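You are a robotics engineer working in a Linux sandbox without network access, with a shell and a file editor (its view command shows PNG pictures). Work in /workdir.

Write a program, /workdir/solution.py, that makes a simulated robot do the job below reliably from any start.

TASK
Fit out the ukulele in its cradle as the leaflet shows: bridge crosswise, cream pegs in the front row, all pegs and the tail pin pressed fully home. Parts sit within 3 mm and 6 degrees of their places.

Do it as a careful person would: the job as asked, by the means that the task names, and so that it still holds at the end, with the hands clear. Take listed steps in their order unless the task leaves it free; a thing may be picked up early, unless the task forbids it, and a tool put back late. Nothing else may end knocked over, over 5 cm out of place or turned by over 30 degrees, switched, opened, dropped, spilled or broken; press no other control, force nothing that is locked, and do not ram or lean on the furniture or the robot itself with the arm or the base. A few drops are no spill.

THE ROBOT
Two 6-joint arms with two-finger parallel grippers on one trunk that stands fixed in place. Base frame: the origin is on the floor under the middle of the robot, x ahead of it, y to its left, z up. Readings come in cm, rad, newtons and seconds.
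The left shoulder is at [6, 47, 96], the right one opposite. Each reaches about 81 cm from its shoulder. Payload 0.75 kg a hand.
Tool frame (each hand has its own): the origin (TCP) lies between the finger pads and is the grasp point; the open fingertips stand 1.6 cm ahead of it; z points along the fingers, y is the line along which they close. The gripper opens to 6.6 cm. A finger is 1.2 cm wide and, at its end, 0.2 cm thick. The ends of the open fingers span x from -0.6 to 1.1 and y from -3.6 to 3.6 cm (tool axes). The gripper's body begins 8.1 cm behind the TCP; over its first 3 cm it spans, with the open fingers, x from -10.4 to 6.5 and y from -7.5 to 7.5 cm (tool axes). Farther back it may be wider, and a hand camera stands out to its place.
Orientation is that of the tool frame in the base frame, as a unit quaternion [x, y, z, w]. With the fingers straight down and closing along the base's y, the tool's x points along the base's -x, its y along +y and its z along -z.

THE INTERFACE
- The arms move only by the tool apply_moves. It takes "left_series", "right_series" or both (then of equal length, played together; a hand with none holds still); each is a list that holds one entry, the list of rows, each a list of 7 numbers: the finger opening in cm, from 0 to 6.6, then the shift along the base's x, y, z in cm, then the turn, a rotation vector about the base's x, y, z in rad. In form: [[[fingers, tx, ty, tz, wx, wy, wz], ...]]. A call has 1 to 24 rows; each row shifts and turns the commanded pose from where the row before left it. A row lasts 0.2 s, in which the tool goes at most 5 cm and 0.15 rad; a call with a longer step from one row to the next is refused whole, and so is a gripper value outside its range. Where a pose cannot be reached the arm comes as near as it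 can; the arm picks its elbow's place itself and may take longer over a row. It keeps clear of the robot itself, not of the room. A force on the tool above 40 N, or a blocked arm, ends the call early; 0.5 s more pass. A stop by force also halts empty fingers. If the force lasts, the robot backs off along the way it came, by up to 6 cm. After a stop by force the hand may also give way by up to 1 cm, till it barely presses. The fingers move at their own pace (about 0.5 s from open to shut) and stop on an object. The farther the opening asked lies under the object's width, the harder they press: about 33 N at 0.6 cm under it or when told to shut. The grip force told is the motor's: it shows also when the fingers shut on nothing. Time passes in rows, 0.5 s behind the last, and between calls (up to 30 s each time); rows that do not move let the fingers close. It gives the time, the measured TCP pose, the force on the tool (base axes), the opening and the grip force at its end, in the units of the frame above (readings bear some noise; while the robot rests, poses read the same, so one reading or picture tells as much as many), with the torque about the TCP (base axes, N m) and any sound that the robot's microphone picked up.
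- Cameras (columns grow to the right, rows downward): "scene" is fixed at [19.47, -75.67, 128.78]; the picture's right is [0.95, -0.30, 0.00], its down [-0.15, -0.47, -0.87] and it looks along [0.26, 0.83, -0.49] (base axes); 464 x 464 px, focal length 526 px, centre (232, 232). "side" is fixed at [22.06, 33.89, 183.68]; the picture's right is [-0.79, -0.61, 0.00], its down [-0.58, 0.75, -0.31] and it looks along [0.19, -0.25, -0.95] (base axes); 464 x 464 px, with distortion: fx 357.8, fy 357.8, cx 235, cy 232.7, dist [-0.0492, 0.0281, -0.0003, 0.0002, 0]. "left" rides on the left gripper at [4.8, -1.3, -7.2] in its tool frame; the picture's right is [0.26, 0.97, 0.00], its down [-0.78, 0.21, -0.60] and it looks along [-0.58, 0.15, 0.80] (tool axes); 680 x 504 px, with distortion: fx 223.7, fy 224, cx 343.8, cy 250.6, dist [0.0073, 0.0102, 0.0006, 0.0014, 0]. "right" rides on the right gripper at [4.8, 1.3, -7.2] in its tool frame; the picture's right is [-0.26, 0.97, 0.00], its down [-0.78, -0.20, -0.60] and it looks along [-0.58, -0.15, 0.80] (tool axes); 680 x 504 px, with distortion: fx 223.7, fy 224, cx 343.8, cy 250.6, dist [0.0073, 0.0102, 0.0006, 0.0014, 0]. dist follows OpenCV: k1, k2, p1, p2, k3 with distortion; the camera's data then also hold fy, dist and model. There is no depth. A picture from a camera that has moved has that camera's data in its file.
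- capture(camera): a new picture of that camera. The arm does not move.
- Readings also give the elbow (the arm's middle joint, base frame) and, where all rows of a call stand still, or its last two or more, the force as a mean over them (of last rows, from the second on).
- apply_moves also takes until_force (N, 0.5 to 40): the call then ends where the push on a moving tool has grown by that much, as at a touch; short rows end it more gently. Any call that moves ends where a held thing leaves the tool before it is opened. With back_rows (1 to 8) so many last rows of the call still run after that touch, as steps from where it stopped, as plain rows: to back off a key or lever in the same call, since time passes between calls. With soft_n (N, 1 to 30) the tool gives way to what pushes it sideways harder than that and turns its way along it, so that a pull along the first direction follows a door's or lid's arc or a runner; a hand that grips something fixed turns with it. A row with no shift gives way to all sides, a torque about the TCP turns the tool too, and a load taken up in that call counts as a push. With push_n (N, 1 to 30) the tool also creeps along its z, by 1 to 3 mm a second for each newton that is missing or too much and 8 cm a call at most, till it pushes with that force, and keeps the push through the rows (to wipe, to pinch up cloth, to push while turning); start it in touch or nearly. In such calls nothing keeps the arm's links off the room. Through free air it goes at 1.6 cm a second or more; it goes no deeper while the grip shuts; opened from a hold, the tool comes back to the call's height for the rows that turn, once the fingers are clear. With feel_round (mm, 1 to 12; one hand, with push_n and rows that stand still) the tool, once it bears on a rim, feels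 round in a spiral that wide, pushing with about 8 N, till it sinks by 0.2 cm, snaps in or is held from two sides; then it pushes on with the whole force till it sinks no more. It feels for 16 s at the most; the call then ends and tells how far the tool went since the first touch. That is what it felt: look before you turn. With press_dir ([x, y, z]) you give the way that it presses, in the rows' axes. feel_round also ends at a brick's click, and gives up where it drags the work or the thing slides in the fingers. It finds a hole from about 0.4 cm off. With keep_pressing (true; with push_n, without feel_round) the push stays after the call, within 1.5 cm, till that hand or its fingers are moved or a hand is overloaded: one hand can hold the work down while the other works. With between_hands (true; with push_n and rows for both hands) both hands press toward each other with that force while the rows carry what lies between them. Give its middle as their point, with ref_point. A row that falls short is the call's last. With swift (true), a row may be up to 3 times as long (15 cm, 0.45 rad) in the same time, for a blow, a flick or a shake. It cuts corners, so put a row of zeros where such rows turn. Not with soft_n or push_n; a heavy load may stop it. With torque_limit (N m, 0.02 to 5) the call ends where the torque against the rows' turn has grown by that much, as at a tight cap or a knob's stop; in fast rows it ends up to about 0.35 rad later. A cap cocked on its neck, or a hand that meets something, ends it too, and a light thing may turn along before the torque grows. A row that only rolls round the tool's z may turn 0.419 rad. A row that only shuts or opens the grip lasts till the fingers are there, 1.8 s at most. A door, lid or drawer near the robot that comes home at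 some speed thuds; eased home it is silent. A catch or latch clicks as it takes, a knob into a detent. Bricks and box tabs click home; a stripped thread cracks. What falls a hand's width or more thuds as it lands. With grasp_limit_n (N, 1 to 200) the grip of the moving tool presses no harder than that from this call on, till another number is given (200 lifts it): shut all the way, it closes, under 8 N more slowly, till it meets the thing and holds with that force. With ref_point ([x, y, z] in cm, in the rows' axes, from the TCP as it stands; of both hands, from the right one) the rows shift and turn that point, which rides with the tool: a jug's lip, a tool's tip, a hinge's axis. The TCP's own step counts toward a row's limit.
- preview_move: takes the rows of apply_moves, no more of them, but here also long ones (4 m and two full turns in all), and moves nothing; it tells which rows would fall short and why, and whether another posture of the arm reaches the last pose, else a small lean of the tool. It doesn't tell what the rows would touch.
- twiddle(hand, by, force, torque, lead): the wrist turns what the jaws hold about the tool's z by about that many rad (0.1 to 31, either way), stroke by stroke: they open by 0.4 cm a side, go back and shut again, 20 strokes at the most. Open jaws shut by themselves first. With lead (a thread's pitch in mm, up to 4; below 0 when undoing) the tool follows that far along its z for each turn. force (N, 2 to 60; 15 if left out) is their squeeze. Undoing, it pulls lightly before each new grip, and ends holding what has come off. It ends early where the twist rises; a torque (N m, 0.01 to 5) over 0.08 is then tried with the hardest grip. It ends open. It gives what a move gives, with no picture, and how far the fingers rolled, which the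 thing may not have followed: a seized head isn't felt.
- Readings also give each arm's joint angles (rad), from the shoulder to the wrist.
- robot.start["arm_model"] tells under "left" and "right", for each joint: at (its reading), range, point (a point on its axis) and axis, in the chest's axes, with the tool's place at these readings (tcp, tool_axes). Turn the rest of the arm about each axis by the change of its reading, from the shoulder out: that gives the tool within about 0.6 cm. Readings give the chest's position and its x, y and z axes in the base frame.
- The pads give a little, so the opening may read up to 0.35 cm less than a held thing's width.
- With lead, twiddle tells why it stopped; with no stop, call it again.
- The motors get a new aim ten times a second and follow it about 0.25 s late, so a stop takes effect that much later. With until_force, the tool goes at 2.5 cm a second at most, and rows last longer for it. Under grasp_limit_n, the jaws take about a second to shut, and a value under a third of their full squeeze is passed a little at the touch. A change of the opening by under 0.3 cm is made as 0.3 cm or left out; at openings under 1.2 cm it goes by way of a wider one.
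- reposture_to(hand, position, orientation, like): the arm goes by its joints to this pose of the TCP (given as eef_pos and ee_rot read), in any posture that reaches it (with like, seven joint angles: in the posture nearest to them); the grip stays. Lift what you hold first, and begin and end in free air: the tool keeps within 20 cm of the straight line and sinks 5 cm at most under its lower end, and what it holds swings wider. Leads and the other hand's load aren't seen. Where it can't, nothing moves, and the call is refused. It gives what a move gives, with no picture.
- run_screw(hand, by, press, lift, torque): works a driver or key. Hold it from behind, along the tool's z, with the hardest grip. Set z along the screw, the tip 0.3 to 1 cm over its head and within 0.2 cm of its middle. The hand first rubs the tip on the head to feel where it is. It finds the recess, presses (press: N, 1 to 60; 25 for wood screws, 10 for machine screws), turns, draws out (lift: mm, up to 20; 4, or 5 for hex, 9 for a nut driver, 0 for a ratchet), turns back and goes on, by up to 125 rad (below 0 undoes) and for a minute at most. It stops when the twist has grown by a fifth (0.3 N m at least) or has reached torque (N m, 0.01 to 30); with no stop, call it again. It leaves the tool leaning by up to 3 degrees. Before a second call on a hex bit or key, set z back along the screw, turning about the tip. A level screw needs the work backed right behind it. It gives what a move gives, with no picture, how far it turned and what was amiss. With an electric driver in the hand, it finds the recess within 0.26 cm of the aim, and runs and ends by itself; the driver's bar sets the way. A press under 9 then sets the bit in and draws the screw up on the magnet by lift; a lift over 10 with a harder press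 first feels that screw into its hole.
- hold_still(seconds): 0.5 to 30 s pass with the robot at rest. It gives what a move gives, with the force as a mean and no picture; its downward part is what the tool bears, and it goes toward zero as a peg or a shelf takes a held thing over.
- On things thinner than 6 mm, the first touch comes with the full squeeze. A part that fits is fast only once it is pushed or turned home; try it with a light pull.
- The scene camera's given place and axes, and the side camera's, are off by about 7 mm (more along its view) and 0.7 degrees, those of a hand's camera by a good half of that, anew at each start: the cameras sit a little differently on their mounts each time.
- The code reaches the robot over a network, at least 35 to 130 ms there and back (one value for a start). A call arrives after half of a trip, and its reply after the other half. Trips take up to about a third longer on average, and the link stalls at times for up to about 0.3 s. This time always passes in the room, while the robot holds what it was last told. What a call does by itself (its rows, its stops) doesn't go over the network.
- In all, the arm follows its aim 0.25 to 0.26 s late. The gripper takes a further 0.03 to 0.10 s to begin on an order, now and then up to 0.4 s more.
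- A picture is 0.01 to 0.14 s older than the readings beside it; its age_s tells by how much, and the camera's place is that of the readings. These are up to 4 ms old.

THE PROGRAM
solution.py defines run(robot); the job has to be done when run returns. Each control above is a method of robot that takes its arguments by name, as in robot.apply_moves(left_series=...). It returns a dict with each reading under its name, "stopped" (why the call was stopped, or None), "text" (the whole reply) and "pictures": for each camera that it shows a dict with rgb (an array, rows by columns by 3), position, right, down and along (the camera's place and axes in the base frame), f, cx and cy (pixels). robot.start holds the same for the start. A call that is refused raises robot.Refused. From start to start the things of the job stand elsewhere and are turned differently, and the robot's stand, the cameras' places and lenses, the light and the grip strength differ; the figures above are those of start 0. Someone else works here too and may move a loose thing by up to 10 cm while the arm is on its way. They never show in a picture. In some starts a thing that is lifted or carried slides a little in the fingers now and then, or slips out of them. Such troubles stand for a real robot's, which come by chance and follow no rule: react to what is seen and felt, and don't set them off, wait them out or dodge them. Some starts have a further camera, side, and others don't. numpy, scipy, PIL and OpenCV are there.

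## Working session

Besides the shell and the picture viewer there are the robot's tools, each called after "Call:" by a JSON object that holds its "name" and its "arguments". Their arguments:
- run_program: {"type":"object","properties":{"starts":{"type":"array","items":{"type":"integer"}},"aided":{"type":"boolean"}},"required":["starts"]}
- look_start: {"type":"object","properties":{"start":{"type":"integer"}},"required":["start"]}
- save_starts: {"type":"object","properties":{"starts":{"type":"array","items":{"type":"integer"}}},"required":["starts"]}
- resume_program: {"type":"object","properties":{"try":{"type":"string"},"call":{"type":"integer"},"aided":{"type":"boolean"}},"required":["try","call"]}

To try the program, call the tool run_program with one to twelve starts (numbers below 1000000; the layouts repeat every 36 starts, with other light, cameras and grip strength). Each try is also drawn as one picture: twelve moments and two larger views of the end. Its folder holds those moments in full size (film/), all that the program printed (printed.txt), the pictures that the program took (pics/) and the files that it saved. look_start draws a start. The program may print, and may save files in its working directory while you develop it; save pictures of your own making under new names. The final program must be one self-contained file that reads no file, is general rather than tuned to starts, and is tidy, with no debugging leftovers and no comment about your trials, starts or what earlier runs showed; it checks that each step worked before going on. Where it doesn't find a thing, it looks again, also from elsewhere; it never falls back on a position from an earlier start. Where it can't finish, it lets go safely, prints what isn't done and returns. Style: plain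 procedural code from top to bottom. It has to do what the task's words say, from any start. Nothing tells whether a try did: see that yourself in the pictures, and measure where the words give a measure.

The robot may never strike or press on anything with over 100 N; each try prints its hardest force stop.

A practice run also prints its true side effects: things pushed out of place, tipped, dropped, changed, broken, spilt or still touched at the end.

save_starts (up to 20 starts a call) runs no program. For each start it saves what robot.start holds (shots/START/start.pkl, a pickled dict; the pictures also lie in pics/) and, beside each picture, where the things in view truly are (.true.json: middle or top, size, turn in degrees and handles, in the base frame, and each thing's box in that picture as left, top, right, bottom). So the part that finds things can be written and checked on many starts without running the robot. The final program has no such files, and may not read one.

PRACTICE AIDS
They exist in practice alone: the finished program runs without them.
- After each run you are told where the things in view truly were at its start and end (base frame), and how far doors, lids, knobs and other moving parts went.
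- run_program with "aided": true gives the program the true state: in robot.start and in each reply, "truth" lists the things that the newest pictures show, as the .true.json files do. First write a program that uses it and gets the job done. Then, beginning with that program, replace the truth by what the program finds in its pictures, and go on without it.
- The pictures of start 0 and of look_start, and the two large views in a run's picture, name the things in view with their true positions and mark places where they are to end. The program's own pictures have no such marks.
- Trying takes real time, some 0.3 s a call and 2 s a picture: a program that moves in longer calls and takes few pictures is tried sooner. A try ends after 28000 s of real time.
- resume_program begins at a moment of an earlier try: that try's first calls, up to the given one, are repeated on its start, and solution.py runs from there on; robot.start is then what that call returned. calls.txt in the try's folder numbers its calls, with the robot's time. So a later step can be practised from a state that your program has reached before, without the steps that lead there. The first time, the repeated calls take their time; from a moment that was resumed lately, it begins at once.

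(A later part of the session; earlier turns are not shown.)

```bash
cd /workdir && cat src/40_* src/60_*
```

```text
# ---------------------------------------------------------------- where things are, and how well that is known
# Each thing (the table and the hands too) has a pose on what carries it. One covariance spans them all.

TABLE_HEIGHT = 74.0
# By how much a thing's height (cm) and its turns about x and y (degrees) may differ from those of a way it can lie.
LEVEL, TUMBLED, LEANING = (0.02, 0.2, 0.2), (0.15, 5, 20), (0.5, 16, 16)
MAP_CORNER, MAP_SIZE, MAP_STEP = np.array([15.0, -75.0]), (425, 750), 0.2


def add_thing(world, name, **facts):
    count = len(world["cov"])
    world["cov"] = np.pad(world["cov"], (0, 6))
    world["things"][name] = dict(name=name, slot=slice(count, count + 6), on=None, local=None, **facts)
    return world["things"][name]


def place_of(thing):
    return thing["local"] if thing["on"] is None else place_of(thing["on"]) @ thing["local"]


def known(thing):
    return thing["local"] is not None and (thing["on"] is None or known(thing["on"]))


def carrier_axes(thing):
    return np.kron(np.eye(2), np.eye(3) if thing["on"] is None else place_of(thing["on"])[:3, :3])


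def loosen(world, thing, cov):
    axes = carrier_axes(thing)
    world["cov"][thing["slot"], thing["slot"]] += axes.T @ cov @ axes


def put(world, thing, T, cov, on=None):
    thing.update(on=on, local=T if on is None else inv(place_of(on)) @ T)
    world["cov"][thing["slot"], :] = world["cov"][:, thing["slot"]] = 0
    loosen(world, thing, cov)


def sway(world, thing, point):
    """How a point that rides with the thing is twisted by errors in all the poses."""
    rates = np.zeros((6, len(world["cov"])))
    while thing is not None:
        arm = np.eye(6)
        arm[:3, 3:] = -skew(point - place_of(thing)[:3, 3])
        rates[:, thing["slot"]] = arm @ carrier_axes(thing)
        thing = thing["on"]
    return rates


def around_it(world, *but):
    return [(t["form"], place_of(t)) for t in world["things"].values() if "form" in t and known(t) and not any(t is b for b in but)]


def in_the_way(world, view, thing):
    return around_it(world, thing) + [(view["fingers"], place_of(view["arm"]))]


def doubt_of(world, view, thing):
    point = place_of(thing)[:3, 3]
    rates = sway(world, thing, point) - sway(world, view["arm"], point)
    return rates, rates @ world["cov"] @ rates.T + spread(0.005, 0.02)


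def sighting(world, view, thing, slack=0, start=None):
    return fit(view, thing["form"], place_of(thing), doubt_of(world, view, thing)[1] + slack, in_the_way(world, view, thing), start)


def locate(world, view, thing, least=0.5, slack=None, start=None, loose=None):
    """Fits a thing where it is expected, or within a slack (its own, or that of what is loose) if it fits much better there.
    If it is found, corrects its pose, the hand's, and all that hangs on them."""
    if not known(thing):
        return False
    found, loose = sighting(world, view, thing, start=start), loose or thing
    if slack is not None and found["share"] < 0.8:
        moved = sighting(world, view, thing, lever(slack, place_of(thing)[:3, 3] - place_of(loose)[:3, 3]))
        if merit(moved) > 1.35 * merit(found) and moved["share"] > least:
            loosen(world, loose, slack)
            found = moved
    if found["share"] < least - 0.1 * (found["count"] > 150) or found["count"] < 12:
        return False
    rates, cov = doubt_of(world, view, thing)
    seen = inv(view["pose"]) @ found["pose"]
    gain = world["cov"] @ rates.T @ np.linalg.inv(cov)
    world["cov"] -= gain @ (cov - found["cov"]) @ gain.T
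    for _ in range(3):
        step = gain @ twist_to(place_of(thing), view["pose"] @ seen)
        for other in filter(known, world["things"].values()):
            other["local"] = twisted(other["local"], step[other["slot"]])
        view["pose"] = place_of(view["arm"]) @ view["arm"]["mount"]
    return True


def cells(points):
    return np.clip(np.round((points[..., :2] - MAP_CORNER) / MAP_STEP).astype(int), 0, np.array(MAP_SIZE) - 1)


def cell_points(stride=1):
    return np.stack(np.meshgrid(*(np.arange(0, n, stride) for n in MAP_SIZE), indexing="ij"), -1) * MAP_STEP + MAP_CORNER


def height_map(world, *but):
    """The height of the table and of what stands on it, seen from above."""
    heights, points = np.full(MAP_SIZE, place_of(world["things"]["table"])[2, 3], np.float32), cell_points()
    placed, ukulele = around_it(world, *but), world["things"]["ukulele"]
    for form, T in placed + ([(leaflet_shape(), place_of(ukulele))] if known(ukulele) else []):
        for piece in form["solids"]:
            corners = cells(carry(T, piece["points"]))
            (x0, y0), (x1, y1) = corners.min(0), corners.max(0) + 1
            normals = piece["planes"][:, :3] @ T[:3, :3].T
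            normals[np.abs(normals[:, 2]) < 1e-6, 2] = 1e-6
            z = -(points[x0:x1, y0:y1] @ normals[:, :2].T + piece["planes"][:, 3] - normals @ T[:3, 3]) / normals[:, 2]
            top, bottom = z[..., normals[:, 2] > 0].min(-1), z[..., normals[:, 2] < 0].max(-1)
            heights[x0:x1, y0:y1] = np.maximum(heights[x0:x1, y0:y1], np.where(top > bottom, top, 0))
    return heights


def under(grid, points):
    where = cells(points)
    return grid[where[..., 0], where[..., 1]]


def corners_of(form):
    return np.vstack([piece["points"] for piece in form["solids"]])


def lying(thing, degrees):
    """The thing turned about x and set down, with the middle of its first piece over the origin."""
    T = spin("x", degrees)
    middle = carry(T, thing["form"]["solids"][0]["middle"])
    return shifted(T, [-middle[0], -middle[1], thing.get("raised", 0) - carry(T, corners_of(thing["form"]))[:, 2].min()])


def probes_of(form, T):
    """Points on top of a shape with their paints, and points just outside it at its foot and at its top."""
    corners, dice = carry(T, corners_of(form)), np.random.default_rng(0)
    gap = 0.5 + 0.03 * np.ptp(corners[:, :2], axis=0).max()
    points = dice.uniform(corners[:, :2].min(0) - gap, corners[:, :2].max(0) + gap, (900, 2))
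    above = pose([0, 0, 500], about(0, np.pi))
    depth, paints = cast(np.c_[points * [1, -1] / 500, np.ones(len(points))], pieces_of(dict(pose=above), [(form, T)]))
    on = np.isfinite(depth)
    away = np.linalg.norm(points[:, None] - points[on], axis=-1).min(1)
    ring = points[(away > 0.6 * gap) & (away < 1.2 * gap)][:40]
    rows = np.concatenate([np.flatnonzero(on & (paints == paint))[:40] for paint in np.unique(paints[on])])
    return np.c_[points, 500 - depth][rows], paints[rows], [at_height(ring, z) for z in (corners[:, 2].min(), corners[:, 2].max())]


def ground_in(view, others):
    """Where the picture shows the table, or other things that are known to stand there."""
    covered = np.zeros(view["rgb"].shape[:2], np.float32)
    for piece, T in pieces_of(view, others):
        points = carry(T, piece["points"])
        if points[:, 2].min() > 0.5:
            cv2.fillConvexPoly(covered, cv2.convexHull(to_pixels(view, flatten(points)).clip(-2000, 2000).astype(np.int32)), 0.7)
    return np.maximum(paint_map(view, PAINT["table"]), covered)


def guesses(world, view, thing, heights):
    """Poses at which the picture has the thing's paints and the ground round them, the likeliest few for each way it can lie."""
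    others, best = in_the_way(world, view, thing), []
    first = thing["form"]["solids"][0]
    size = np.ptp(corners_of(thing["form"])[:, :2], axis=0).max()
    spots = cell_points(2 + int(size / 12)).reshape(-1, 2)
    spots = np.c_[spots, under(heights, spots)]
    spots = spots[spots[:, 2] < heights.min() + (7 if "hand" in thing else 1)]
    ground, bare = ground_in(view, others), paint_map(view, PAINT["table"])
    for tip, period in thing["lies"][:None if world["begun"] else 1]:
        base, paint = lying(thing, tip), thing["form"]["solids"][-1 if tip else 0]["paint"]
        shows = cv2.dilate(paint_map(view, paint, 1.5), np.ones((9, 9))) * (1 - bare) > 0.3
        middles = spots + carry(base, first["middle"])
        pixels, ahead = project(view, middles), carry(inv(view["pose"]), middles)
        rows = np.flatnonzero(in_frame(view, pixels) & (ahead[:, 2] > 3) & (np.linalg.norm(ahead, axis=1) < np.minimum(45 + size, 3 * (view["pose"][2, 3] - middles[:, 2]))))
        rows = rows[shows[tuple(pixels[rows].round().astype(int).T[::-1])]]
        depth, cover = cast(ahead[rows] / ahead[rows, 2:], pieces_of(view, others))
        rows = rows[depth > ahead[rows, 2] + np.where(cover == paint, 5, 0)][:30000]
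        if not len(rows):
            continue
        clear = lookup(ground, project(view, spots[rows, None] + at_height(circle(min(size / 2 + 1, 8), n=12), 0))).mean(1)
        rows = np.random.default_rng(0).permutation(rows[clear >= min(0.5, clear.max() - 0.2)])[:1200]
        (inner, paints, outer), found, most = probes_of(thing["form"], base), [], len(best) + 5
        for yaw in np.arange(-period / 2, period / 2, np.clip(300 / size, 5, 20)):
            R = spin("z", yaw)
            inside = project(view, spots[rows, None] + carry(R, inner))
            outside = [project(view, spots[rows, None] + carry(R, ring)) for ring in outer]
            score = sum(lookup(paint_map(view, p), inside[:, paints == p], cv2.BORDER_CONSTANT).sum(1) for p in set(paints)) / len(paints)
            score += np.maximum(*(lookup(ground, ring) for ring in outside)).mean(1) - lookup(bare, inside).mean(1)
            found += [(score[k], shifted(R @ base, spots[rows[k]])) for k in np.argsort(-score)[:12]]
        for score, T in sorted(found, key=lambda pair: -pair[0]):
            apart = (twist_to(T, other) for other in best)
            if score > 0.8 and len(best) < most and all(np.linalg.norm(d[:3]) > 1 + size / 25 or np.linalg.norm(d[3:]) > 0.7 for d in apart):
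                best.append(T)
    return best


def worth(thing, found):
    """The share of a thing's edges that were found, marked down if they are few for its size."""
    return found["share"] * min(found["count"] / max(30, 5 * np.ptp(corners_of(thing["form"]), axis=0).max()), 1)


def search(world, view, thing, least=0.65):
    """Looks for a thing anywhere in the picture: resting flat, or, if that fits much worse, leaning on something."""
    table, heights, best = world["things"]["table"], height_map(world, thing), None
    rough, tried = 0.4 + np.ptp(corners_of(thing["form"])) / 40, guesses(world, view, thing, heights)
    for leaning in (False, True)[:1 + (world["begun"] and "hand" in thing)]:
        for T in tried if least < 0.9 else ():
            slant = LEANING if leaning else thing.get("slant", TUMBLED if 45 < lean(T) < 135 and is_round(thing) else LEVEL)
            camera = sway(world, table, T[:3, 3]) - sway(world, view["arm"], T[:3, 3])
            cov = spread([rough, rough, slant[0]], [*slant[1:], 10], about(2, heading(T) * DEG)) + camera @ world["cov"] @ camera.T
            found = fit(view, thing["form"], T, cov, in_the_way(world, view, thing), tries=1)
            middle = carry(found["pose"], thing["form"]["solids"][0]["middle"])
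            if worth(thing, found) > least and under(heights, middle) < middle[2]:
                best, least = (T, found["pose"], slant), worth(thing, found)
        least += 0.12
    return best is not None and settle_on(world, view, thing, *best)


def settle_on(world, view, thing, guess, seen, slant):
    """Enters a thing that rests on its support like the guess and shows in the picture at the pose seen."""
    T = twisted(guess, twist_to(guess, seen) * [1, 1, 0, 0, 0, 1])
    put(world, thing, T, spread([5, 5, slant[0]], [*slant[1:], 30], about(2, heading(T) * DEG)), world["things"]["table"])
    return locate(world, view, thing, start=seen)


def in_plain_view(world, view, thing):
    shown = [len(edge_samples(view, [(thing["form"], place_of(thing))], others, 2.5)["pixels"]) for others in (in_the_way(world, view, thing), ())]
    return shown[0] > max(30, 0.6 * shown[1]) and in_frame(view, project(view, place_of(thing)[:3, 3]), 25)


def vacated(view, thing):
    """Whether the picture shows the bare table where the thing should be."""
    middles = carry(place_of(thing), [piece["middle"] for piece in thing["form"]["solids"]])
    return lookup(paint_map(view, PAINT["table"], 1.5), project(view, middles)[None]).mean() > 0.5


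def review(world, view, thing):
    """Checks a thing's place against the picture, and searches the picture for it if it is unknown or not where it was."""
    there = worth(thing, sighting(world, view, thing)) if known(thing) else 0
    if there < 0.7 and (not known(thing) or in_plain_view(world, view, thing)):
        if search(world, view, thing, max(0.65, there + 0.12)):
            return True
        if there < 0.5 and known(thing) and vacated(view, thing):
            thing["local"] = None
    return locate(world, view, thing)


# ---------------------------------------------------------------- choosing hand, grip and way

AWKWARD, HOPELESS = 12.0, 50.0
FINGER_ROOM = 0.5


def gripper_points(opening):
    """Points on the gripper in the tool's frame, and the room that each needs below it."""
    fingers = [(x, side * (opening / 2 + share * (0.18 + 0.44 * back)), 1.6 - back) for back in (0, 0.5, 1.2, 2.2, 3.5, 5, 7)
               for x in np.linspace(-0.165 - 0.36 * back, 0.84 + 0.2 * back, 3 + int(back)) for share in (0, 1) for side in (-1, 1)]
    body = [(x, y, z) for x in np.linspace(-10.4, 6.5, 9) for y in np.linspace(-7.5, 7.5, 8) for z in (-8.1, -15)]
    points = np.array(fingers + body)
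    return points, 0.12 * (1.6 - points[:, 2])


def widened(heights, by):
    size = 2 * int(round(by / MAP_STEP)) + 1
    return cv2.dilate(heights, cv2.getStructuringElement(cv2.MORPH_ELLIPSE, (size, size)))


def headroom(heights, tools, points, room):
    """The least gap under the points of each of a stack of tools."""
    placed = np.einsum("nij,kj->nki", tools[:, :3, :3], points) + tools[:, None, :3, 3]
    return (placed[..., 2] - under(heights, placed) - room).min(1)


def strain(arm, tools):
    """How awkward each of a stack of tool poses is for the arm."""
    total = 0
    for q in (joints_for(arm["links"], tools), joints_for(arm["links"], as_read(arm, tools))):
        inside = np.minimum(q - arm["links"]["limits"][:, 0], arm["links"]["limits"][:, 1] - q).min(-1)
        excess = [(0.95 - q[..., 2]) / 0.3, (0.6 - q[..., 2]) / 0.08, (0.7 - q[..., 4]) / 0.3, (np.abs(q[..., 3]) - 0.7) / 0.7,
                  (np.abs(q[..., 5]) - 1.2) / 1.5, (0.2 - inside) / 0.05]
        total = total + sum(np.maximum(e, 0) ** 2 for e in excess) / 2 + HOPELESS * ((q[..., 2] < 0.3) | (q[..., 4] < 0.2))
    return total


def grips_of(part, tumbled):
    """Poses of the tool in the part's frame, the width that each pinches, and its drawback. From the side the fingers reach past the middle."""
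    grips = []
    for point, closing, width, drawback in part["pinches"]:
        for y in (closing, -closing):
            for tilt in range(-180, 180, 5) if tumbled else range(-60, 61, 5):
                axes, past = turn(-y * tilt * DEG) @ np.c_[np.cross(y, -UP), y, -UP], 0.4 * np.clip(abs(tilt) / 45 - 1, 0, 1) * is_round(part)
                grips += [(pose(point - axes @ (FINGERTIP - depth * UP), axes), width, drawback + 8 * (past - depth)) for depth in {0, past}]
    return [np.array(column) for column in zip(*grips)]


def twins(part, T):
    return np.array([T @ spin("z", degrees) for degrees in range(0, 360, part["alike"])])


def grip_costs(arm, grips, poses, heights, spare):
    """The cost of each grip on a part at each pose, with the fingers that much wider open than the part."""
    tools = poses[:, None] @ grips[0]
    tilt, skewed = np.arcsin(np.clip(-tools[..., 2, 0], -1, 1)) / DEG, np.abs(tools[..., 2, 1])
    excess = [(tilt - 12) / 42, (12 - tilt) / 25, (tilt - 35) / 17, (skewed - 0.12) / 0.2]
    costs = strain(arm, tools) + sum(np.maximum(e, 0) ** 2 for e in excess) + HOPELESS * ((tools[..., 2, 2] > -0.45) | (skewed > 0.4))
    for width in np.unique(grips[1]):
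        rows = (costs < HOPELESS) & (grips[1] == width)
        for by, gap in ((0.2, 0.0), (0.6, 0.2)) if rows.any() else ():
            room = headroom(widened(heights, by), tools[rows], *gripper_points(min(width + spare, WIDE_OPEN)))
            costs[rows] += np.minimum((np.maximum(gap - room, 0) / 0.1) ** 2, 2 * HOPELESS if gap == 0 else 1.5)
    return costs


def outward(arm, T):
    return unit((T[:3, 3] - arm["links"]["shoulder"]) * [1, 1, 0])


def far_side(arm, part, seat):
    """From a seat's middle toward its edge or corner that is farthest from the shoulder, in the seat's axes."""
    way = outward(arm, seat) @ seat[:3, :3]
    return (way if is_round(part) else np.sign(way)) * [1, 1, 0]


def canted(arm, part, seat, cant, points):
    """The part at its seat with its far side dipped by the cant, raised till the lowest of the points is level with the seat."""
    T = pose(axes=turn(np.cross(UP, far_side(arm, part, seat) * [*cant, 0]) * DEG))
    return seat @ shifted(T, -carry(T, points)[:, 2].min() * UP)


def seatings(arm, part):
    """The ways in which an arm may bring a part into its seat."""
    return [dict(pose=canted(arm, part, seat, cant, corners_of(part["form"])), cant=cant, drawback=1.5 * k)
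            for seat in twins(part, place_of(part["host"]) @ part["seat"] @ pose(0.25 * UP)) for k, cant in enumerate(part["cants"])]


def goal_costs(arm, grips, goals, heights):
    costs = grip_costs(arm, grips, np.array([goal["pose"] for goal in goals]), heights, FINGER_ROOM)
    return costs + [[goal["drawback"]] for goal in goals]


def plan_transfer(world, part, goals=None, start=None):
    """The best hand and grip to take the part from where it is, or from the start, to its seat or to one of the goals."""
    heights, starts, plans = height_map(world, part), twins(part, place_of(part) if start is None else start), []
    grips = grips_of(part, lean(starts[0]) > 45)
    for arm in world["arms"]:
        ends = goals or seatings(arm, part)
        picks, places = grip_costs(arm, grips, starts, heights, 2 * FINGER_ROOM), goal_costs(arm, grips, ends, heights)
        total = picks.min(0) + places.min(0) + grips[2]
        k = total.argmin()
        plans.append(dict(arm=arm, grip=grips[0][k], width=grips[1][k], cost=total[k], start=starts[picks[:, k].argmin()],
                          goal=ends[places[:, k].argmin()]["pose"]))
    return min(plans, key=lambda plan: plan["cost"])


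def best_goal(world, part, goals):
    """The goal that suits the grip in which the part is held."""
    grips = inv(part["local"])[None], np.array([part["pinched"]])
    return goals[goal_costs(part["hand"], grips, goals, height_map(world, part)).argmin()]


def reach_for(arms, point):
    """The arm that best puts its fingertips on a point, and the most upright pose in which it does so with ease."""
    tilts, options = np.arange(0, 55, 5), []
    for arm in arms:
        tools = np.array([pointing(arm, *point, tilt, 1) @ pose(-FINGERTIP) for tilt in tilts])
        costs = strain(arm, tools) + (tilts / 25) ** 2
        options.append((costs.min(), arm, tools[costs.argmin()]))
    return min(options, key=lambda option: option[0])[1:]


def travel(world, arm, goal, load=None):
    """Takes the hand to the goal, as high over the things as it and its load need."""
    regain(world, arm)
    points, room = gripper_points(arm["width"])
    if load is not None:
        corners = carry(load["local"], corners_of(load["form"]))
        points, room = np.r_[points, corners], np.r_[room, np.zeros(len(corners))]
    heights, here, best = widened(height_map(world, load), 1.5), arm["local"], None
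    for level in max(here[2, 3], goal[2, 3]) + np.array([0, 2, 4, 7, 11, 16]):
        way = [shifted(T, (level - T[2, 3]) * UP) for T in (here, goal)]
        path = path_through(dict(arm, q=joints_for(arm["links"], as_read(arm, way[0])), local=way[0]), way[1:], 1.5)
        tools = np.array([twisted(tool_at(arm["links"], q), misreading(arm)) for q in path])
        gap = min(headroom(heights, tools, points, room).min(), 1.5)
        if best is None or gap > best[0] + 0.1:
            best = gap, [T for T, end in zip(way, (here, goal)) if level - end[2, 3] > 0.5]
        if gap >= 1.5:
            break
    return move(world, arm, *best[1], goal)
```

```bash
cd /workdir && cat src/70_* src/80_*
```

```text
# ---------------------------------------------------------------- finding the things

# Places (x, y, z, tilt) from which a hand's camera takes in the table.
STATIONS = {"left": [(48, 10, 98, 15), (42, 5, 96, 0), (44, 36, 98, 0), (52, 36, 98, 25), (34, 28, 96, 0)],
            "right": [(48, -10, 98, 15), (42, -5, 96, 0), (44, -36, 98, 0), (52, -30, 98, 20), (34, -24, 96, 0)]}
PARKED = {"left": (36, 46, 102, 0), "right": (36, -46, 102, 0)}


def park(world, arm):
    if not arm.get("parked"):
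        travel(world, arm, pointing(arm, *PARKED[arm["name"]]))
        arm["parked"] = True


def call_up(world, arm):
    """Gives an arm the table to itself."""
    for other in world["arms"]:
        if other is not arm:
            park(world, other)
    if arm.get("parked"):
        arm.update(parked=False, astray=True)


def stock(world, view, holder):
    """Enters what stands in a holder, which is turned whichever way round the picture bears out."""
    parts = [part for part in world["parts"] if part.get("kept", [None])[0] is holder and not known(part)]
    fingers = [(view["fingers"], place_of(view["arm"]))]
    ways = [holder["local"] @ spin("z", degrees) for degrees in (0, 180)]
    shares = np.array([[fit(view, part["form"], place_of(holder["on"]) @ way @ part["kept"][1], spread(0.2, 1), fingers, tries=1)["share"]
                        for part in parts] for way in ways])
    best = shares.sum(1).argmax()
    if shares[best].sum() > 0.3 * len(parts) + 0.25:
        holder.update(local=ways[best], stocked=True)
        for part, share in zip(parts, shares[best]):
            if share > 0.6 or "hand" not in part:
                put(world, part, place_of(holder) @ part["kept"][1], lever(spread([0.04, 0.04, 0.02], [1.5, 1.5, 5]), -1.3 * UP), holder)


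def unstock(world, holder):
    holder.update(stocked=False, local=None)
    for part in world["parts"]:
        if part["on"] is holder:
            part.update(on=None, local=None)


def take_stock(world, view):
    """Checks or finds all that stands free on the table."""
    for thing in world["things"].values():
        if "form" not in thing or "done" in thing or thing.get("stocked") or thing["name"] == "ukulele" and view["arm"]["placed"]:
            continue
        if thing["name"] in ("rack", "block"):
            if search(world, view, thing):
                stock(world, view, thing)
        elif "kept" not in thing or "hand" in thing and thing["on"] is not thing["kept"][0]:
            review(world, view, thing)


def survey(world, enough, jitter=0.0):
    """Looks over the table from one station after another till there is enough."""
    for arm in world["arms"]:
        for k, (x, y, z, tilt) in enumerate(STATIONS[arm["name"]]):
            if enough(arm, k):
                break
            call_up(world, arm)
            travel(world, arm, pointing(arm, x + jitter, y + 2 * jitter, z - abs(jitter), tilt))
            take_stock(world, look(world, arm))


def set_up(robot):
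    """The world before anything is seen: the table, the hands, and the parts with their seats, in the leaflet's order."""
    world = dict(robot=robot, things={}, cov=np.zeros((0, 0)), parts=[], heard="", begun=False)
    put(world, add_thing(world, "table"), pose([50, 0, TABLE_HEIGHT]), spread([0, 0, 0.5], 0))
    world["arms"] = [add_arm(world, hand) for hand in ("left", "right")]
    ukulele, rack, block = (add_thing(world, name, **KINDS[name]) for name in ("ukulele", "rack", "block"))

    def add_part(name, kind, host, place, kept=None):
        part = add_thing(world, name, kind=kind, host=host, seat=pose(place), **KINDS[kind])
        if kept:
            part["kept"] = kept[0], pose(kept[1])
        world["parts"].append(part)
        return part

    soundboard = add_part("soundboard", "soundboard", ukulele, (0, 0, -0.6))
    add_part("fretboard", "fretboard", ukulele, (0, -21.15, 0))
    add_part("nut", "nut", ukulele, (0, NUT_SLOT, -0.6))
    add_part("saddle", "saddle", soundboard, (0, 0, 1.2), (block, (0, 3, 0.5)))
    add_part("tail pin", "tail pin", ukulele, (0, TAIL_HOLE, -1.35), (rack, (0, -10, 0.4)))
    for k, (x, y) in enumerate(MEDALLION_PITS):
        add_part(f"medallion {k + 1}", "medallion", ukulele, (x, y, -0.6))
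    for colour, x in PEG_ROWS.items():
        for k, y in enumerate(PEG_COLUMNS):
            add_part(f"{colour} peg {k + 1}", f"{colour} peg", ukulele, (x, y, -1.35), (rack, (2.75 * np.sign(x), 10 - 5 * k, 0.4)))
    return world


# ---------------------------------------------------------------- the job


def missing(world):
    return [thing for thing in world["things"].values() if not known(thing)]


def find(world, part):
    """Looks for a part round where it last was, then over the whole table."""
    for dx, dy, height in ((0, 0, 9), (-4, 7, 12), (-4, -7, 12), (-9, 0, 16), (6, 0, 12)) if "last" in part else ():
        arm, tool = reach_for(world["arms"], np.r_[part["last"][:2] + [dx, dy], TABLE_HEIGHT + 3 + height])
        call_up(world, arm)
        arm["opening"] = WIDE_OPEN
        travel(world, arm, tool)
        take_stock(world, look(world, arm))
        if known(part):
            return True
    for jitter in (0, 3, -3):
        survey(world, lambda arm, k: known(part), jitter)
    return known(part)


def fit_part(world, part):
    """Takes a part to its seat, by way of the table if no one grip will do, and starts anew when it goes astray."""
    for _ in range(10):
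        if not known(part) and not find(world, part):
            return False
        plan = plan_transfer(world, part)
        if plan["cost"] > AWKWARD:
            relay = plan_relay(world, part)
            plan = relay if relay["cost"] + AWKWARD / 2 < plan["cost"] else plan
        if plan["cost"] > HOPELESS:
            return False
        if not pick(world, part, plan):
            pass
        elif "relay" in plan:
            set_down(world, part, plan["relay"])
        elif install(world, part):
            if make_sure(world, part):
                return True
            if part["pushes"] and known(part) and in_seat(part):
                return False
        elif held(part):
            put_aside(world, part)
        if part["on"] is plan["arm"]:
            part.update(last=place_of(part)[:3, 3], local=None, on=None)
            fingers_to(world, plan["arm"], WIDE_OPEN)
    return False


def run(robot):
    world = set_up(robot)
    for arm in world["arms"]:
        regain(world, arm)
    survey(world, lambda arm, k: k >= 3 and (arm["name"] == "left" or not missing(world)))
    world["begun"] = True
    for part in world["parts"]:
        part["done"] = part["host"].get("done", True) and fit_part(world, part)
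    for arm in world["arms"]:
        park(world, arm)
    undone = [part["name"] for part in world["parts"] if not part["done"]]
    print("Not done: " + ", ".join(undone) if undone else "The ukulele is fitted out.")
```

```bash
cd /workdir && cat src/75_*
```

```text
# ---------------------------------------------------------------- taking and letting go


def apart(A, B):
    twist = twist_to(A, B)
    return np.array([np.linalg.norm(twist[:3]), np.linalg.norm(twist[3:]) / DEG])


def slackness(part, shift, degrees):
    """The covariance of a held part that may have slid or turned so much between the fingertips."""
    tool = part["on"]["local"]
    cov = spread([shift, min(shift / 4, 0.03), shift], [min(degrees / 3, 2.5), degrees, min(degrees / 2, 4)], tool[:3, :3])
    return lever(cov, place_of(part)[:3, 3] - carry(tool, FINGERTIP))


def held(part):
    return part["on"] is part.get("hand") and part["hand"]["width"] > 0.5 * part["pinched"]


def see_held(world, part):
    """A look at a held part and at what lies under it. False if the part is no longer in the hand."""
    if not held(part):
        return False
    view = look(world, part["hand"])
    if part["host"] is not world["things"]["ukulele"]:
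        locate(world, view, part["host"])
    loosen(world, part, slackness(part, 0.015, 0.4))
    any(locate(world, view, part, 0.45, slackness(part, *slack)) for slack in ((0.3, 8), (0.7, 20)))
    return True


def see_standing(world, arm, part):
    """A look at a part that stands free or in its holder."""
    view, holder = look(world, arm), part["on"]
    part["last"] = place_of(part)[:3, 3]
    if not holder.get("stocked"):
        return review(world, view, part)
    shown = sum(locate(world, view, thing) for thing in world["things"].values() if holder is thing or holder is thing["on"])
    if shown and not (in_plain_view(world, view, part) and sighting(world, view, part)["share"] < 0.2):
        return True
    unstock(world, holder)
    return False


def pick(world, part, plan):
    """Takes the part with the planned grip. False if it is not where the plan has it, or is not in the hand afterwards."""
    arm, planned = plan["arm"], place_of(part)
    grip = inv(planned) @ plan["start"] @ plan["grip"]
    call_up(world, arm)
    arm["opening"] = min(plan["width"] + 2 * FINGER_ROOM + 0.2, WIDE_OPEN)
    seen = False
    for height in (5, 1.8):
        travel(world, arm, shifted(place_of(part) @ grip, height * UP))
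        seen |= see_standing(world, arm, part)
        if not known(part) or np.any(apart(planned, place_of(part)) > [2, 12]):
            return False
    if not seen:
        part.update(on=None, local=None)
        return False
    steer(world, arm, place_of(part) @ grip, 0.18)
    fingers_to(world, arm, 0)
    holder = part["on"]
    part.update(hand=arm, pinched=plan["width"], origins=[dict(pose=place_of(part), drawback=0)] * (holder is world["things"]["table"]))
    off = (inv(arm["local"]) @ place_of(part) @ grip)[:3, 3] * [1, 0, 1]
    put(world, part, arm["local"] @ pose(off) @ inv(grip), np.zeros((6, 6)), arm)
    loosen(world, part, slackness(part, 0.1, 2))
    move(world, arm, shifted(arm["local"], 3 * UP), pace=1.0, free=False)
    if not held(part) and holder.get("stocked"):
        unstock(world, holder)
    return see_held(world, part)


def let_go(world, part, support):
    """Opens the fingers as wide as there is room for, and lifts the hand off the part."""
    arm, heights = part["hand"], widened(height_map(world, part), 0.2)
    relax(world, arm)
    openings = np.minimum(part["pinched"] + np.array([2.5, 1.6, 1.1, 0.7]), WIDE_OPEN)
    roomy = [w for w in openings if headroom(heights, arm["local"][None], *gripper_points(w))[0] > 0]
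    put(world, part, place_of(part), spread(0.15, 3), support)
    fingers_to(world, arm, (roomy or openings[-1:])[0])
    move(world, arm, shifted(arm["local"], 3.5 * UP), pace=1.0, free=False)


# ---------------------------------------------------------------- setting a part into its seat

WAIST, SHOULDER, PITCH, ROLL = FINE_JOINTS = [0, 1, 4, 5]


def seat_of(part, lift=0.0):
    """The part's seat, turned the way round that is nearest to how the part is now."""
    seat = place_of(part["host"]) @ part["seat"]
    yaw = heading(inv(seat) @ place_of(part))
    return seat @ pose(lift * UP) @ spin("z", yaw if is_round(part) else part["alike"] * round(yaw / part["alike"]))


def over_rim(part):
    """How high the points of the part's foot are over the rim of its seat."""
    return carry(inv(seat_of(part, part["depth"])) @ place_of(part), part["foot"])[:, 2]


def off_seat(part):
    """How far the part's foot is aside of its seat."""
    return np.linalg.norm((carry(inv(seat_of(part)) @ place_of(part), part["foot"]) - part["foot"])[:, :2], axis=1).max()


def proud(part):
    return over_rim(part).max() + part["depth"]


def lead_of(part):
    """From where the part is to land to the middle of its seat."""
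    seat = seat_of(part)
    return seat[:3, :3] @ (far_side(part["hand"], part, seat) * [*part["lead"], 0])


def caught(part):
    """Whether the whole foot is under the rim. One that shows below the bottom, or short of the middle, is that much higher."""
    heights, short = over_rim(part), (seat_of(part) - place_of(part))[:3, 3] @ unit(lead_of(part))
    return heights.max() + max(-part["depth"] - heights.min(), 0) + max(short, 0) / 2 < -part["entry"] and off_seat(part) < 0.3


def joint_rates(part):
    """How a held part shifts, and turns about the vertical, with each joint."""
    arm = part["hand"]
    points, axes = skeleton(arm["links"], arm["q"])[1:]
    return np.c_[np.cross(axes, place_of(part)[:3, 3] - misreading(arm)[:3] - points), axes[:, 2]].T


def sink(world, part, by, shift=np.zeros(3), yaw=0.0):
    """Lowers a held part by the shoulder alone, while waist and wrist make up the rest of a shift and a turn.
    The elbow, which sticks, is left alone. Tells how far the part came down."""
    arm, before, rates = part["hand"], place_of(part)[2, 3], joint_rates(part)
    aim = arm["aim"].copy()
    aim[FINE_JOINTS] += np.linalg.solve(rates[:, FINE_JOINTS], [*shift, yaw])
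    lag = lag_terms(arm, arm["q"], np.ones(6))[SHOULDER] @ arm["lags"][SHOULDER]
    aim[SHOULDER] = arm["q"][SHOULDER] + lag - by / rates[2, SHOULDER]
    send(world, arm, [(arm["aim"] + aim) / 2, aim])
    return before - place_of(part)[2, 3]


def bottom_out(world, part, most):
    """Lowers a held part till it bears on something, or by that much."""
    push, end = 0.25, place_of(part)[2, 3] - most
    while push < 0.6 and place_of(part)[2, 3] > end and not part["hand"]["astray"]:
        push += 0.15 * (sink(world, part, push) < 0.06)


def line_up(world, part, cant, aside):
    """Brings the held part just over the near side of its seat, far side dipped. Gives the pose in which it is to land."""
    arm = part["hand"]
    for attempt in range(6):
        seat = seat_of(part, part["depth"])
        landing = shifted(canted(arm, part, seat, cant, part["foot"]), aside - lead_of(part))
        hover = shifted(landing, 0.7 * UP + 0.2 * outward(arm, seat))
        miss = twist_to(place_of(part), hover)
        if attempt and np.linalg.norm(miss[:2]) < 0.35 and abs(miss[2]) < 0.35 and np.linalg.norm(miss[3:]) < 1.5 * DEG:
            break
        if over_rim(part).min() < 0.2:
            move(world, arm, shifted(arm["local"], (0.8 - over_rim(part).min()) * UP), pace=0.4, free=False)
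        regain(world, arm)
        steer(world, arm, hover @ inv(part["local"]), 0.2)
        if not see_held(world, part):
            break
    return landing


def feel_in(world, part, landing):
    """Steers the held part down on the landing. From there it slides across the seat till it drops in or gets nowhere."""
    arm, push, stalls, lead = part["hand"], 0.2, 0, lead_of(part)
    for _ in range(30):
        heights = over_rim(part)
        if arm["astray"] or heights.max() < -part["entry"] - 0.16 or stalls > 4 + np.linalg.norm(lead) / 0.06:
            break
        miss = twist_to(place_of(part), shifted(landing, 2 * lead * (stalls > 0)))
        rates = joint_rates(part)[:3, SHOULDER]
        shift = (0.7 * (miss[:3] - min(miss[2], 0) * rates / rates[2])).clip(-0.08, 0.08) * [1, 1, 0]
        came = sink(world, part, max(push, heights.min() / 2), shift, 0 if is_round(part) or stalls else 0.6 * miss[5])
        if came > 0.05:
            push = 0.2
        elif over_rim(part).min() < -0.04 or push > 0.6:
            push, stalls = push + np.clip(part["bearing"] - push, -0.15, 0.15), stalls + 1
        else:
            push += 0.15


def enter(world, part, cant):
    """Offers the held part to its seat, a little farther off the middle each time, till its whole foot is in."""
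    for attempt in range(10):
        aside = 0.05 * np.sqrt(attempt) * np.array([np.cos(2.4 * attempt), np.sin(2.4 * attempt), 0])
        landing = line_up(world, part, cant, aside)
        if held(part):
            feel_in(world, part, landing)
        if not see_held(world, part):
            return False
        if caught(part):
            return True
        if strain(part["hand"], landing @ inv(part["local"])) > HOPELESS:
            break
    return False


def bear_down(world, arm, goal, newtons):
    """Pushes straight down toward the goal. If nothing snaps, the wrist rocks a little, as only a straight push takes a peg home."""
    if move(world, arm, goal, pace=0.3, free=False, newtons=newtons) and newtons > 12 and "snap" not in world["heard"]:
        aim = arm["aim"].copy()
        aim[PITCH] = arm["q"][PITCH] + bearing_down(arm, newtons)[PITCH]
        send(world, arm, [aim + np.eye(6)[PITCH] * degrees * DEG for degrees in (0, 0, 0.4, 0.8, 0.8, 0.3, -0.3, -0.7, -0.7, 0)])


def push_in(world, part):
    """Takes a part that has entered its seat as far down as the grip will."""
    if not part["pushes"]:
        bottom_out(world, part, over_rim(part).min() + part["depth"] + 0.05)
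    for newtons in part["pushes"]:
        if "snap" not in world["heard"] and (newtons == part["pushes"][0] or see_held(world, part)):
            bear_down(world, part["hand"], seat_of(part, 0.2) @ inv(part["local"]), newtons)


def inspect(world, view, part):
    """Measures how high and how straight a part sits in its seat. False if it does not show there."""
    if part["host"] is not world["things"]["ukulele"]:
        locate(world, view, part["host"])
    T = seat_of(part, 0.2) if known(part) else place_of(part["host"]) @ part["seat"]
    put(world, part, T, spread([0.03, 0.03, 0.2], [2, part.get("rocks", 2), 30 if is_round(part) else 0.5]), part["host"])
    return locate(world, view, part, 0.55, spread([0.1, 0.1, 0.4], 6))


def in_seat(part):
    return over_rim(part).min() < -0.15 and off_seat(part) < 0.3


def overlook(world, part, roll):
    """A slanting look at a part's seat, with the hand rolled by that many degrees."""
    top = carry(place_of(part["host"]) @ part["seat"], corners_of(part["form"])[:, 2].max() * UP)
    arm, tool = reach_for(world["arms"], top + 4 * UP)
    tool = tool @ spin("z", roll)
    call_up(world, arm)
    arm["opening"] = WIDE_OPEN
    travel(world, arm, shifted(tool, 3.5 * tool[:3, 0] * [1, 1, 0]))
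    return look(world, arm)


def press(world, part, newtons):
    """Presses on top of a part with the shut fingers."""
    top = corners_of(part["form"])[:, 2].max() * UP
    arm, tool = reach_for(world["arms"], carry(place_of(part), top))
    axes = tool[:3, :3]
    tip = axes @ (FINGERTIP - [np.clip(8 * axes[2, 0], -0.45, 0.45), 0, 0])
    call_up(world, arm)
    arm["opening"] = 0
    travel(world, arm, pose(carry(place_of(part), top) + 2 * UP - tip, axes))
    look(world, arm)
    steer(world, arm, pose(carry(place_of(part), top) + 0.5 * UP - tip, axes), 0.12)
    look(world, arm)
    bear_down(world, arm, pose(carry(seat_of(part, 0.2), top) - tip, axes), newtons)
    relax(world, arm)
    move(world, arm, shifted(arm["local"], 2.5 * UP), pace=1.0, free=False)
    fingers_to(world, arm, 4)
    return arm


def make_sure(world, part):
    """Checks that a part is home, and presses it while it is in its seat but not home. A push fit is home once it has snapped."""
    arm = part["hand"]
    for newtons in (*part["presses"], None):
        snapped = bool(part["pushes"]) and "snap" in world["heard"]
        seen = inspect(world, look(world, arm), part)
        if "rocks" in part or not (seen or snapped):
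            seen = any(inspect(world, overlook(world, part, roll), part) for roll in (80, -80, 40, -40, 0))
        if snapped or seen and proud(part) < part["home"] and lean(inv(seat_of(part)) @ place_of(part)) < 4:
            return True
        if not seen:
            part.update(last=place_of(part)[:3, 3], local=None)
        if not seen or not in_seat(part) or newtons is None:
            return False
        arm = press(world, part, newtons)


def approach(world, part, goal):
    """Brings the held part over the goal, by way of a place from which the hand is placed against the ukulele."""
    arm, over = part["hand"], shifted(goal, (part["depth"] + 1.4) * UP)
    for offset in (part.get("lookout", (0, 0, 4)), (-4.5, 0, 4), (-7, 0, 9)):
        travel(world, arm, shifted(over, offset) @ inv(part["local"]), part)
        if not see_held(world, part):
            return False
        if arm["placed"]:
            break
    travel(world, arm, over @ inv(part["local"]), part)
    return see_held(world, part)


def install(world, part):
    """Carries the held part to its seat, sets it in and lets go. False if it did not get in."""
    goal = best_goal(world, part, seatings(part["hand"], part))
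    if not approach(world, part, goal["pose"]):
        return False
    world["heard"] = ""
    if not enter(world, part, goal["cant"]):
        return False
    push_in(world, part)
    let_go(world, part, part["host"])
    return True


# ---------------------------------------------------------------- setting a part down on the table


def bare_spots(world, arm, part):
    """Places in the middle of the table with room for the part, by a fresh picture."""
    call_up(world, arm)
    travel(world, arm, pointing(arm, *STATIONS[arm["name"]][1]), part if part["on"] is arm else None)
    view, level = look(world, arm), place_of(world["things"]["table"])[2, 3]
    spots = np.array([(x, y, level) for x in range(30, 56, 2) for y in range(-24, 25, 2)])
    room = np.linalg.norm(part["foot"], axis=1).max() + 2.2
    rings = np.vstack([at_height(circle(radius, n=16), 0) for radius in np.arange(0.3, room + 0.5, 0.5)])
    bare = lookup(paint_map(view, PAINT["table"]), project(view, spots[:, None] + rings), cv2.BORDER_CONSTANT).mean(1)
    spots = spots[bare > bare.max() - 0.03]
    chosen = []
    for spot in spots[np.argsort(np.linalg.norm(spots[:, :2] - [42, 0], axis=1))]:
        chosen += [spot] * all(np.linalg.norm(spot - other) > 5 for other in chosen)
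    return chosen


def resting(part, spot, tip, yaws):
    return [dict(pose=pose(spot) @ spin("z", yaw) @ lying(part, tip), drawback=0) for yaw in yaws]


def plan_relay(world, part):
    """The best plan to stand the part on the table where a hand takes it well to its seat, or else to lay it where it can be stood up."""
    spots, best = bare_spots(world, reach_for(world["arms"], place_of(part)[:3, 3])[0], part), dict(cost=np.inf)
    for tip, period in part["lies"][:1 + (lean(place_of(part)) > 45)]:
        for spot in spots[:4 if tip else None] if best["cost"] > 1.5 * AWKWARD else ():
            for yaw in range(0, period if tip else part["alike"], 45):
                goals = resting(part, spot, tip, range(yaw, 360, period if tip else part["alike"]))
                plan = dict(plan_transfer(world, part, goals), relay=goals)
                if plan["cost"] < best["cost"]:
                    stood = resting(part, spot, 0, range(0, 360, 15)) if tip else None
                    plan["cost"] += plan_transfer(world, part, stood, goals[0]["pose"])["cost"] + AWKWARD / 2 * bool(tip)
                    best = min(best, plan, key=lambda plan: plan["cost"])
    return best


def set_down(world, part, goals):
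    """Stands the held part on the table, in the one of the poses that suits the grip."""
    arm, table = part["hand"], world["things"]["table"]
    goal = best_goal(world, part, goals)["pose"]
    travel(world, arm, shifted(goal, 2.5 * UP) @ inv(part["local"]), part)
    for gap in (1.0, 0.7):
        if not see_held(world, part):
            return False
        regain(world, arm)
        steer(world, arm, shifted(goal, gap * UP) @ inv(part["local"]), 0.25)
    bottom_out(world, part, place_of(part)[2, 3] - goal[2, 3] + 1)
    let_go(world, part, table)
    loosen(world, part, spread([0.2, 0.2, 0.1], 3))
    return review(world, look(world, arm), part)


def put_aside(world, part):
    """Frees the hand of a part that would not go in."""
    move(world, part["hand"], shifted(part["hand"]["local"], 3 * UP), pace=1.0, free=False)
    goals = part["origins"] or [goal for spot in bare_spots(world, part["hand"], part) for goal in resting(part, spot, 0, range(0, 360, 45))]
    set_down(world, part, goals)
```

```bash
cd /workdir && cat ed.py lg.sh sm.py pk.py; python3 sm.py 19; cat dev/drop.py
```

```text
import os
def path(f):
    return '/workdir/'+f if os.path.exists('/workdir/'+f) else '/workdir/src/'+f+'.py'
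def sub(f,a,b):
    f=path(f); s=open(f).read(); assert s.count(a)==1,(f,a[:60],s.count(a)); open(f,'w').write(s.replace(a,b))
def cut(f,a,b,new=''):
    """replace from the start of a up to the start of b"""
    f=path(f); s=open(f).read(); assert s.count(a)==1,(f,a,s.count(a)); i=s.index(a); j=s.index(b,i+1) if b else len(s); open(f,'w').write(s[:i]+new+s[j:])
#!/bin/bash
# lg.sh RUNDIR FROM TO [pattern]
awk -v a=${2:--1} -v b=${3:-9999} '$1>=a && $1<=b' /workdir/runs/$1/log.txt | grep -E "${4:-.}" | sed -E 's/, / /g; s/-0\.0([] ])/0\1/g; s/ 0\.0([] ])/ 0\1/g; s/apply_moves //; s/see_held/H/; s/see_standing/S/' | cut -c1-${W:-170}
import sys,glob,re
for d in sorted(glob.glob('runs/%03d_start*'%int(sys.argv[1]))):
    out=[];n=dict(t=0,p=0,f=0,r=0,k=0,s=0); ev=[]; first=0
    for l in open(d+'/log.txt'):
        w=l.split()
        if w[1]=='line_up': n['t']+=1
        elif w[1]=='press': n['p']+=1
        elif w[1]=='find': n['f']+=1
        elif w[1]=='set_down': n['r']+=1
        elif w[1]=='pick': n['k']+=1
        elif w[1]=='call':
            if 'stopped' in l: n['s']+=1
            ev+=re.findall('thud|pop|slip|left the',l)[:1]
        elif w[1]=='fit_part':
            m=re.search(r'===== (.*) (True|False)',l); nm=m[1][:3]+(m[1][-1] if m[1][-1].isdigit() else '')
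            odd=''.join(f'{k}{v}' for k,v in n.items() if v>(1 if k in 'tk' else 0))
            if odd or ev or m[2]=='False': out.append(f"{nm}@{first}{'' if m[2]=='True' else ' FAIL'} {odd} {','.join(ev)}".strip())
            n=dict.fromkeys(n,0); ev=[]; first=int(w[0])+1
    print(d[5:],'; '.join(out), ('| open @%d '%first+''.join(f'{k}{v}' for k,v in n.items() if v)) if any(n.values()) else '')
import sys,glob,re
kind=sys.argv[1]
for d in sorted(sum((glob.glob('runs/%03d_start*'%int(r)) for r in sys.argv[2:]),[])):
    cur=None; out=[]; lastH=''
    for l in open(d+'/log.txt'):
        w=l.split()
        if w[1]=='pick':
            cur=kind in l and l.strip().endswith('False') and ' True ' in l
            if cur: m=re.search(r'(left|right) cost (\S+) w (\S+) tilt (\S+)',l); out.append('@%s %s c%.0f w%s t%.0f:'%(w[0],m[1][0],float(m[2]),m[3],float(m[4]))); n=0
        elif cur and w[1]=='line_up': n+=1
        elif cur and w[1]=='see_held': lastH=' '.join(w[2:11])
        elif cur and w[1]=='enter': out.append('%d %s [%s]'%(n,w[-2][0],lastH))
    print(d[5:],' '.join(out))
019_start1 fre@15 t31p1f1r3k5; nut@127 t4p1r1k2; sad@151 FAIL f1; tai@181 p3f1r1k3s1 left the; med2@217 t3; bla1@228 p1s1; bla3@247 p1; bla4@258 p1; cre1@269 p1; cre2@280 p2; cre4@302 p1 
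019_start10 nut@21 p1f1r1k3; sad@41 t2p1; tai@53 r1k2; med1@68 t8f1r1k2; bla1@109 p1; bla3@128 p1; cre1@147 p1; cre4@174 p1 
019_start11 nut@21 p1r1k2; sad@38 t2p3k2; tai@61 FAIL f3r1k4; med1@160 t2; bla1@176 p1; cre1@211 p1; cre3@230 p1 
019_start2 nut@21 t11p1f1r2k4s1; sad@71 p1; tai@81 p1r1k2; bla3@130 p4s3; cre3@174 p1 
019_start4 sou@0 f1k2s1 left the; nut@25 p1r1k2; sad@42 p1; tai@53 t6p1r1k2; med1@81 t2r1k2 
019_start6 nut@21 p1; sad@31 t2p1; tai@43 p2r1k2; med1@64 f7k8; med2@92 t2r1k2s4; bla3@129 t2p1; cre2@158 p1; cre4@177 p1 
019_start7 nut@23 p1f1r1k2; sad@45 p1; tai@55 p1r1k2; med2@80 t2; bla3@106 p1; bla4@117 t2; cre1@127 p1; cre2@138 p1 
019_start9 nut@23 t2p1; sad@35 p1; tai@45 p3r1k2; bla3@100 p1; cre1@119 p1; cre2@130 p1; cre4@149 p1 

# forced drops: each listed part is let fall at its first lift
BUDGET.update(looks=420, wall=3300)
ONLY = ["nut", "tail pin", "medallion 1", "black peg 1", "black peg 2", "black peg 4", "cream peg 1", "cream peg 2", "cream peg 4"]
PICKING, DROPPED, DICE = [], set(), np.random.default_rng(int(time.time() * 1000) % 100000)
_pick2, _move2, _fit_part2 = pick, move, fit_part
def pick(world, part, plan):
    PICKING[:] = [part]
    try: return _pick2(world, part, plan)
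    finally: PICKING.clear()
def move(world, arm, *goals, **k):
    r = _move2(world, arm, *goals, **k)
    if PICKING and k.get("free") is False and PICKING[0]["name"] not in DROPPED and held(PICKING[0]):
        DROPPED.add(PICKING[0]["name"]); a = DICE.uniform(0, 7)
        _move2(world, arm, twisted(arm["local"], np.r_[0.8 * np.cos(a), 0.8 * np.sin(a), 0, DICE.normal(0, 0.15, 2), 0]), pace=1.0, free=False)
        fingers_to(world, arm, 5); fingers_to(world, arm, 0); say("DROP", PICKING[0]["name"])
    return r
def fit_part(world, part):
    return _fit_part2(world, part) if part["name"] in ONLY else False
```

```bash
cd /workdir && cp -r src src_ctx8 && cat t5.py && grep -h inspect runs/01[89]_start*/log.txt | grep " True proud" | awk '{for(i=1;i<=NF;i++) if($i=="proud") print $3, $(i+1)}' | python3 -c "
import sys,collections,numpy as np
d=collections.defaultdict(list)
for l in sys.stdin:
    k,v=l.split(); d[k].append(float(v))
for k,v in d.items(): print(k,len(v),np.percentile(v,[0,5,25,50,75,95,100]).round(2))
"
```

```text
from eng import *
def world_from_truth(st):
    start=pickle.load(open(f'shots/{st}/start.pkl','rb')); world=set_up(Fake(start)); th=world['things']; TR=truth(st)
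    pin=[t for t in TR if 'pin' in t['name']]; sad=[t for t in TR if 'saddle' in t['name']]
    c=np.array(pin[0]['centre'][:2])+[16.25,39.8] if pin else np.array(sad[0]['centre'][:2])+[17,-39.2]
    P=lambda n,T,on=None: put(world,th[n],T,spread(.1,.1),on or th['table'])
    P('ukulele',pose([c[0],c[1]+18.25,77.8])); P('rack',pose([c[0]-16.25,c[1]-29.8,74])); P('block',pose([c[0]-17,c[1]+36.2,74]))
    for p in world['parts']:
        if 'kept' in p: P(p['name'],place_of(p['kept'][0])@p['kept'][1],p['kept'][0])
    k=0
    for t in TR:
        for n in('soundboard','fretboard','nut','medallion'):
            if n in t['name']:
                T=shifted(spin('z',t['yaw']+90),t['centre'][:2]+[74])
                if n=='fretboard': T=T@spin('y',-t['tilt']); T[:3,3]=np.array(t['centre'])-0.45*T[:3,2]
                if n=='medallion':
                    k+=1; n+=f' {k}'
                    if k>2: continue
                P(n,T)
    return world
if __name__=='__main__':
  for st in map(int,sys.argv[1:]):
    world=world_from_truth(st); s=f'{st}: '; t0=time.time()
    for p in world['parts']:
        seat=place_of(p['host'])@p['seat']
        if known(p):
            pl=plan_transfer(world,p); T=pl['goal']@pl['grip']
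            s+=f"{p['name'][:3]} {pl['arm']['name'][0]}{pl['cost']:.1f}/{np.arcsin(-T[2,0])/DEG:.0f}{'' if len(set(x[2] for x in p['pinches']))<2 else 'w%.1f'%pl['width']}  "
        put(world,p,seat,spread(.1,.1),p['host'])
    print(s,'%.1f'%(time.time()-t0))
soundboard 12 [0.02 0.03 0.06 0.07 0.08 0.11 0.12]
fretboard 13 [0.04 0.06 0.09 0.13 0.14 0.35 0.64]
nut 20 [0.01 0.03 0.07 0.1  0.11 0.22 0.28]
saddle 21 [-0.29 -0.11 -0.05 -0.01  0.05  0.19  0.25]
tail 28 [0.04 0.05 0.06 0.1  0.15 0.18 0.2 ]
medallion 25 [0.13 0.13 0.16 0.17 0.22 0.25 0.26]
black 69 [-0.02 -0.01  0.02  0.05  0.18  0.27  0.34]
cream 79 [0.04 0.05 0.12 0.17 0.32 0.38 0.44]
```

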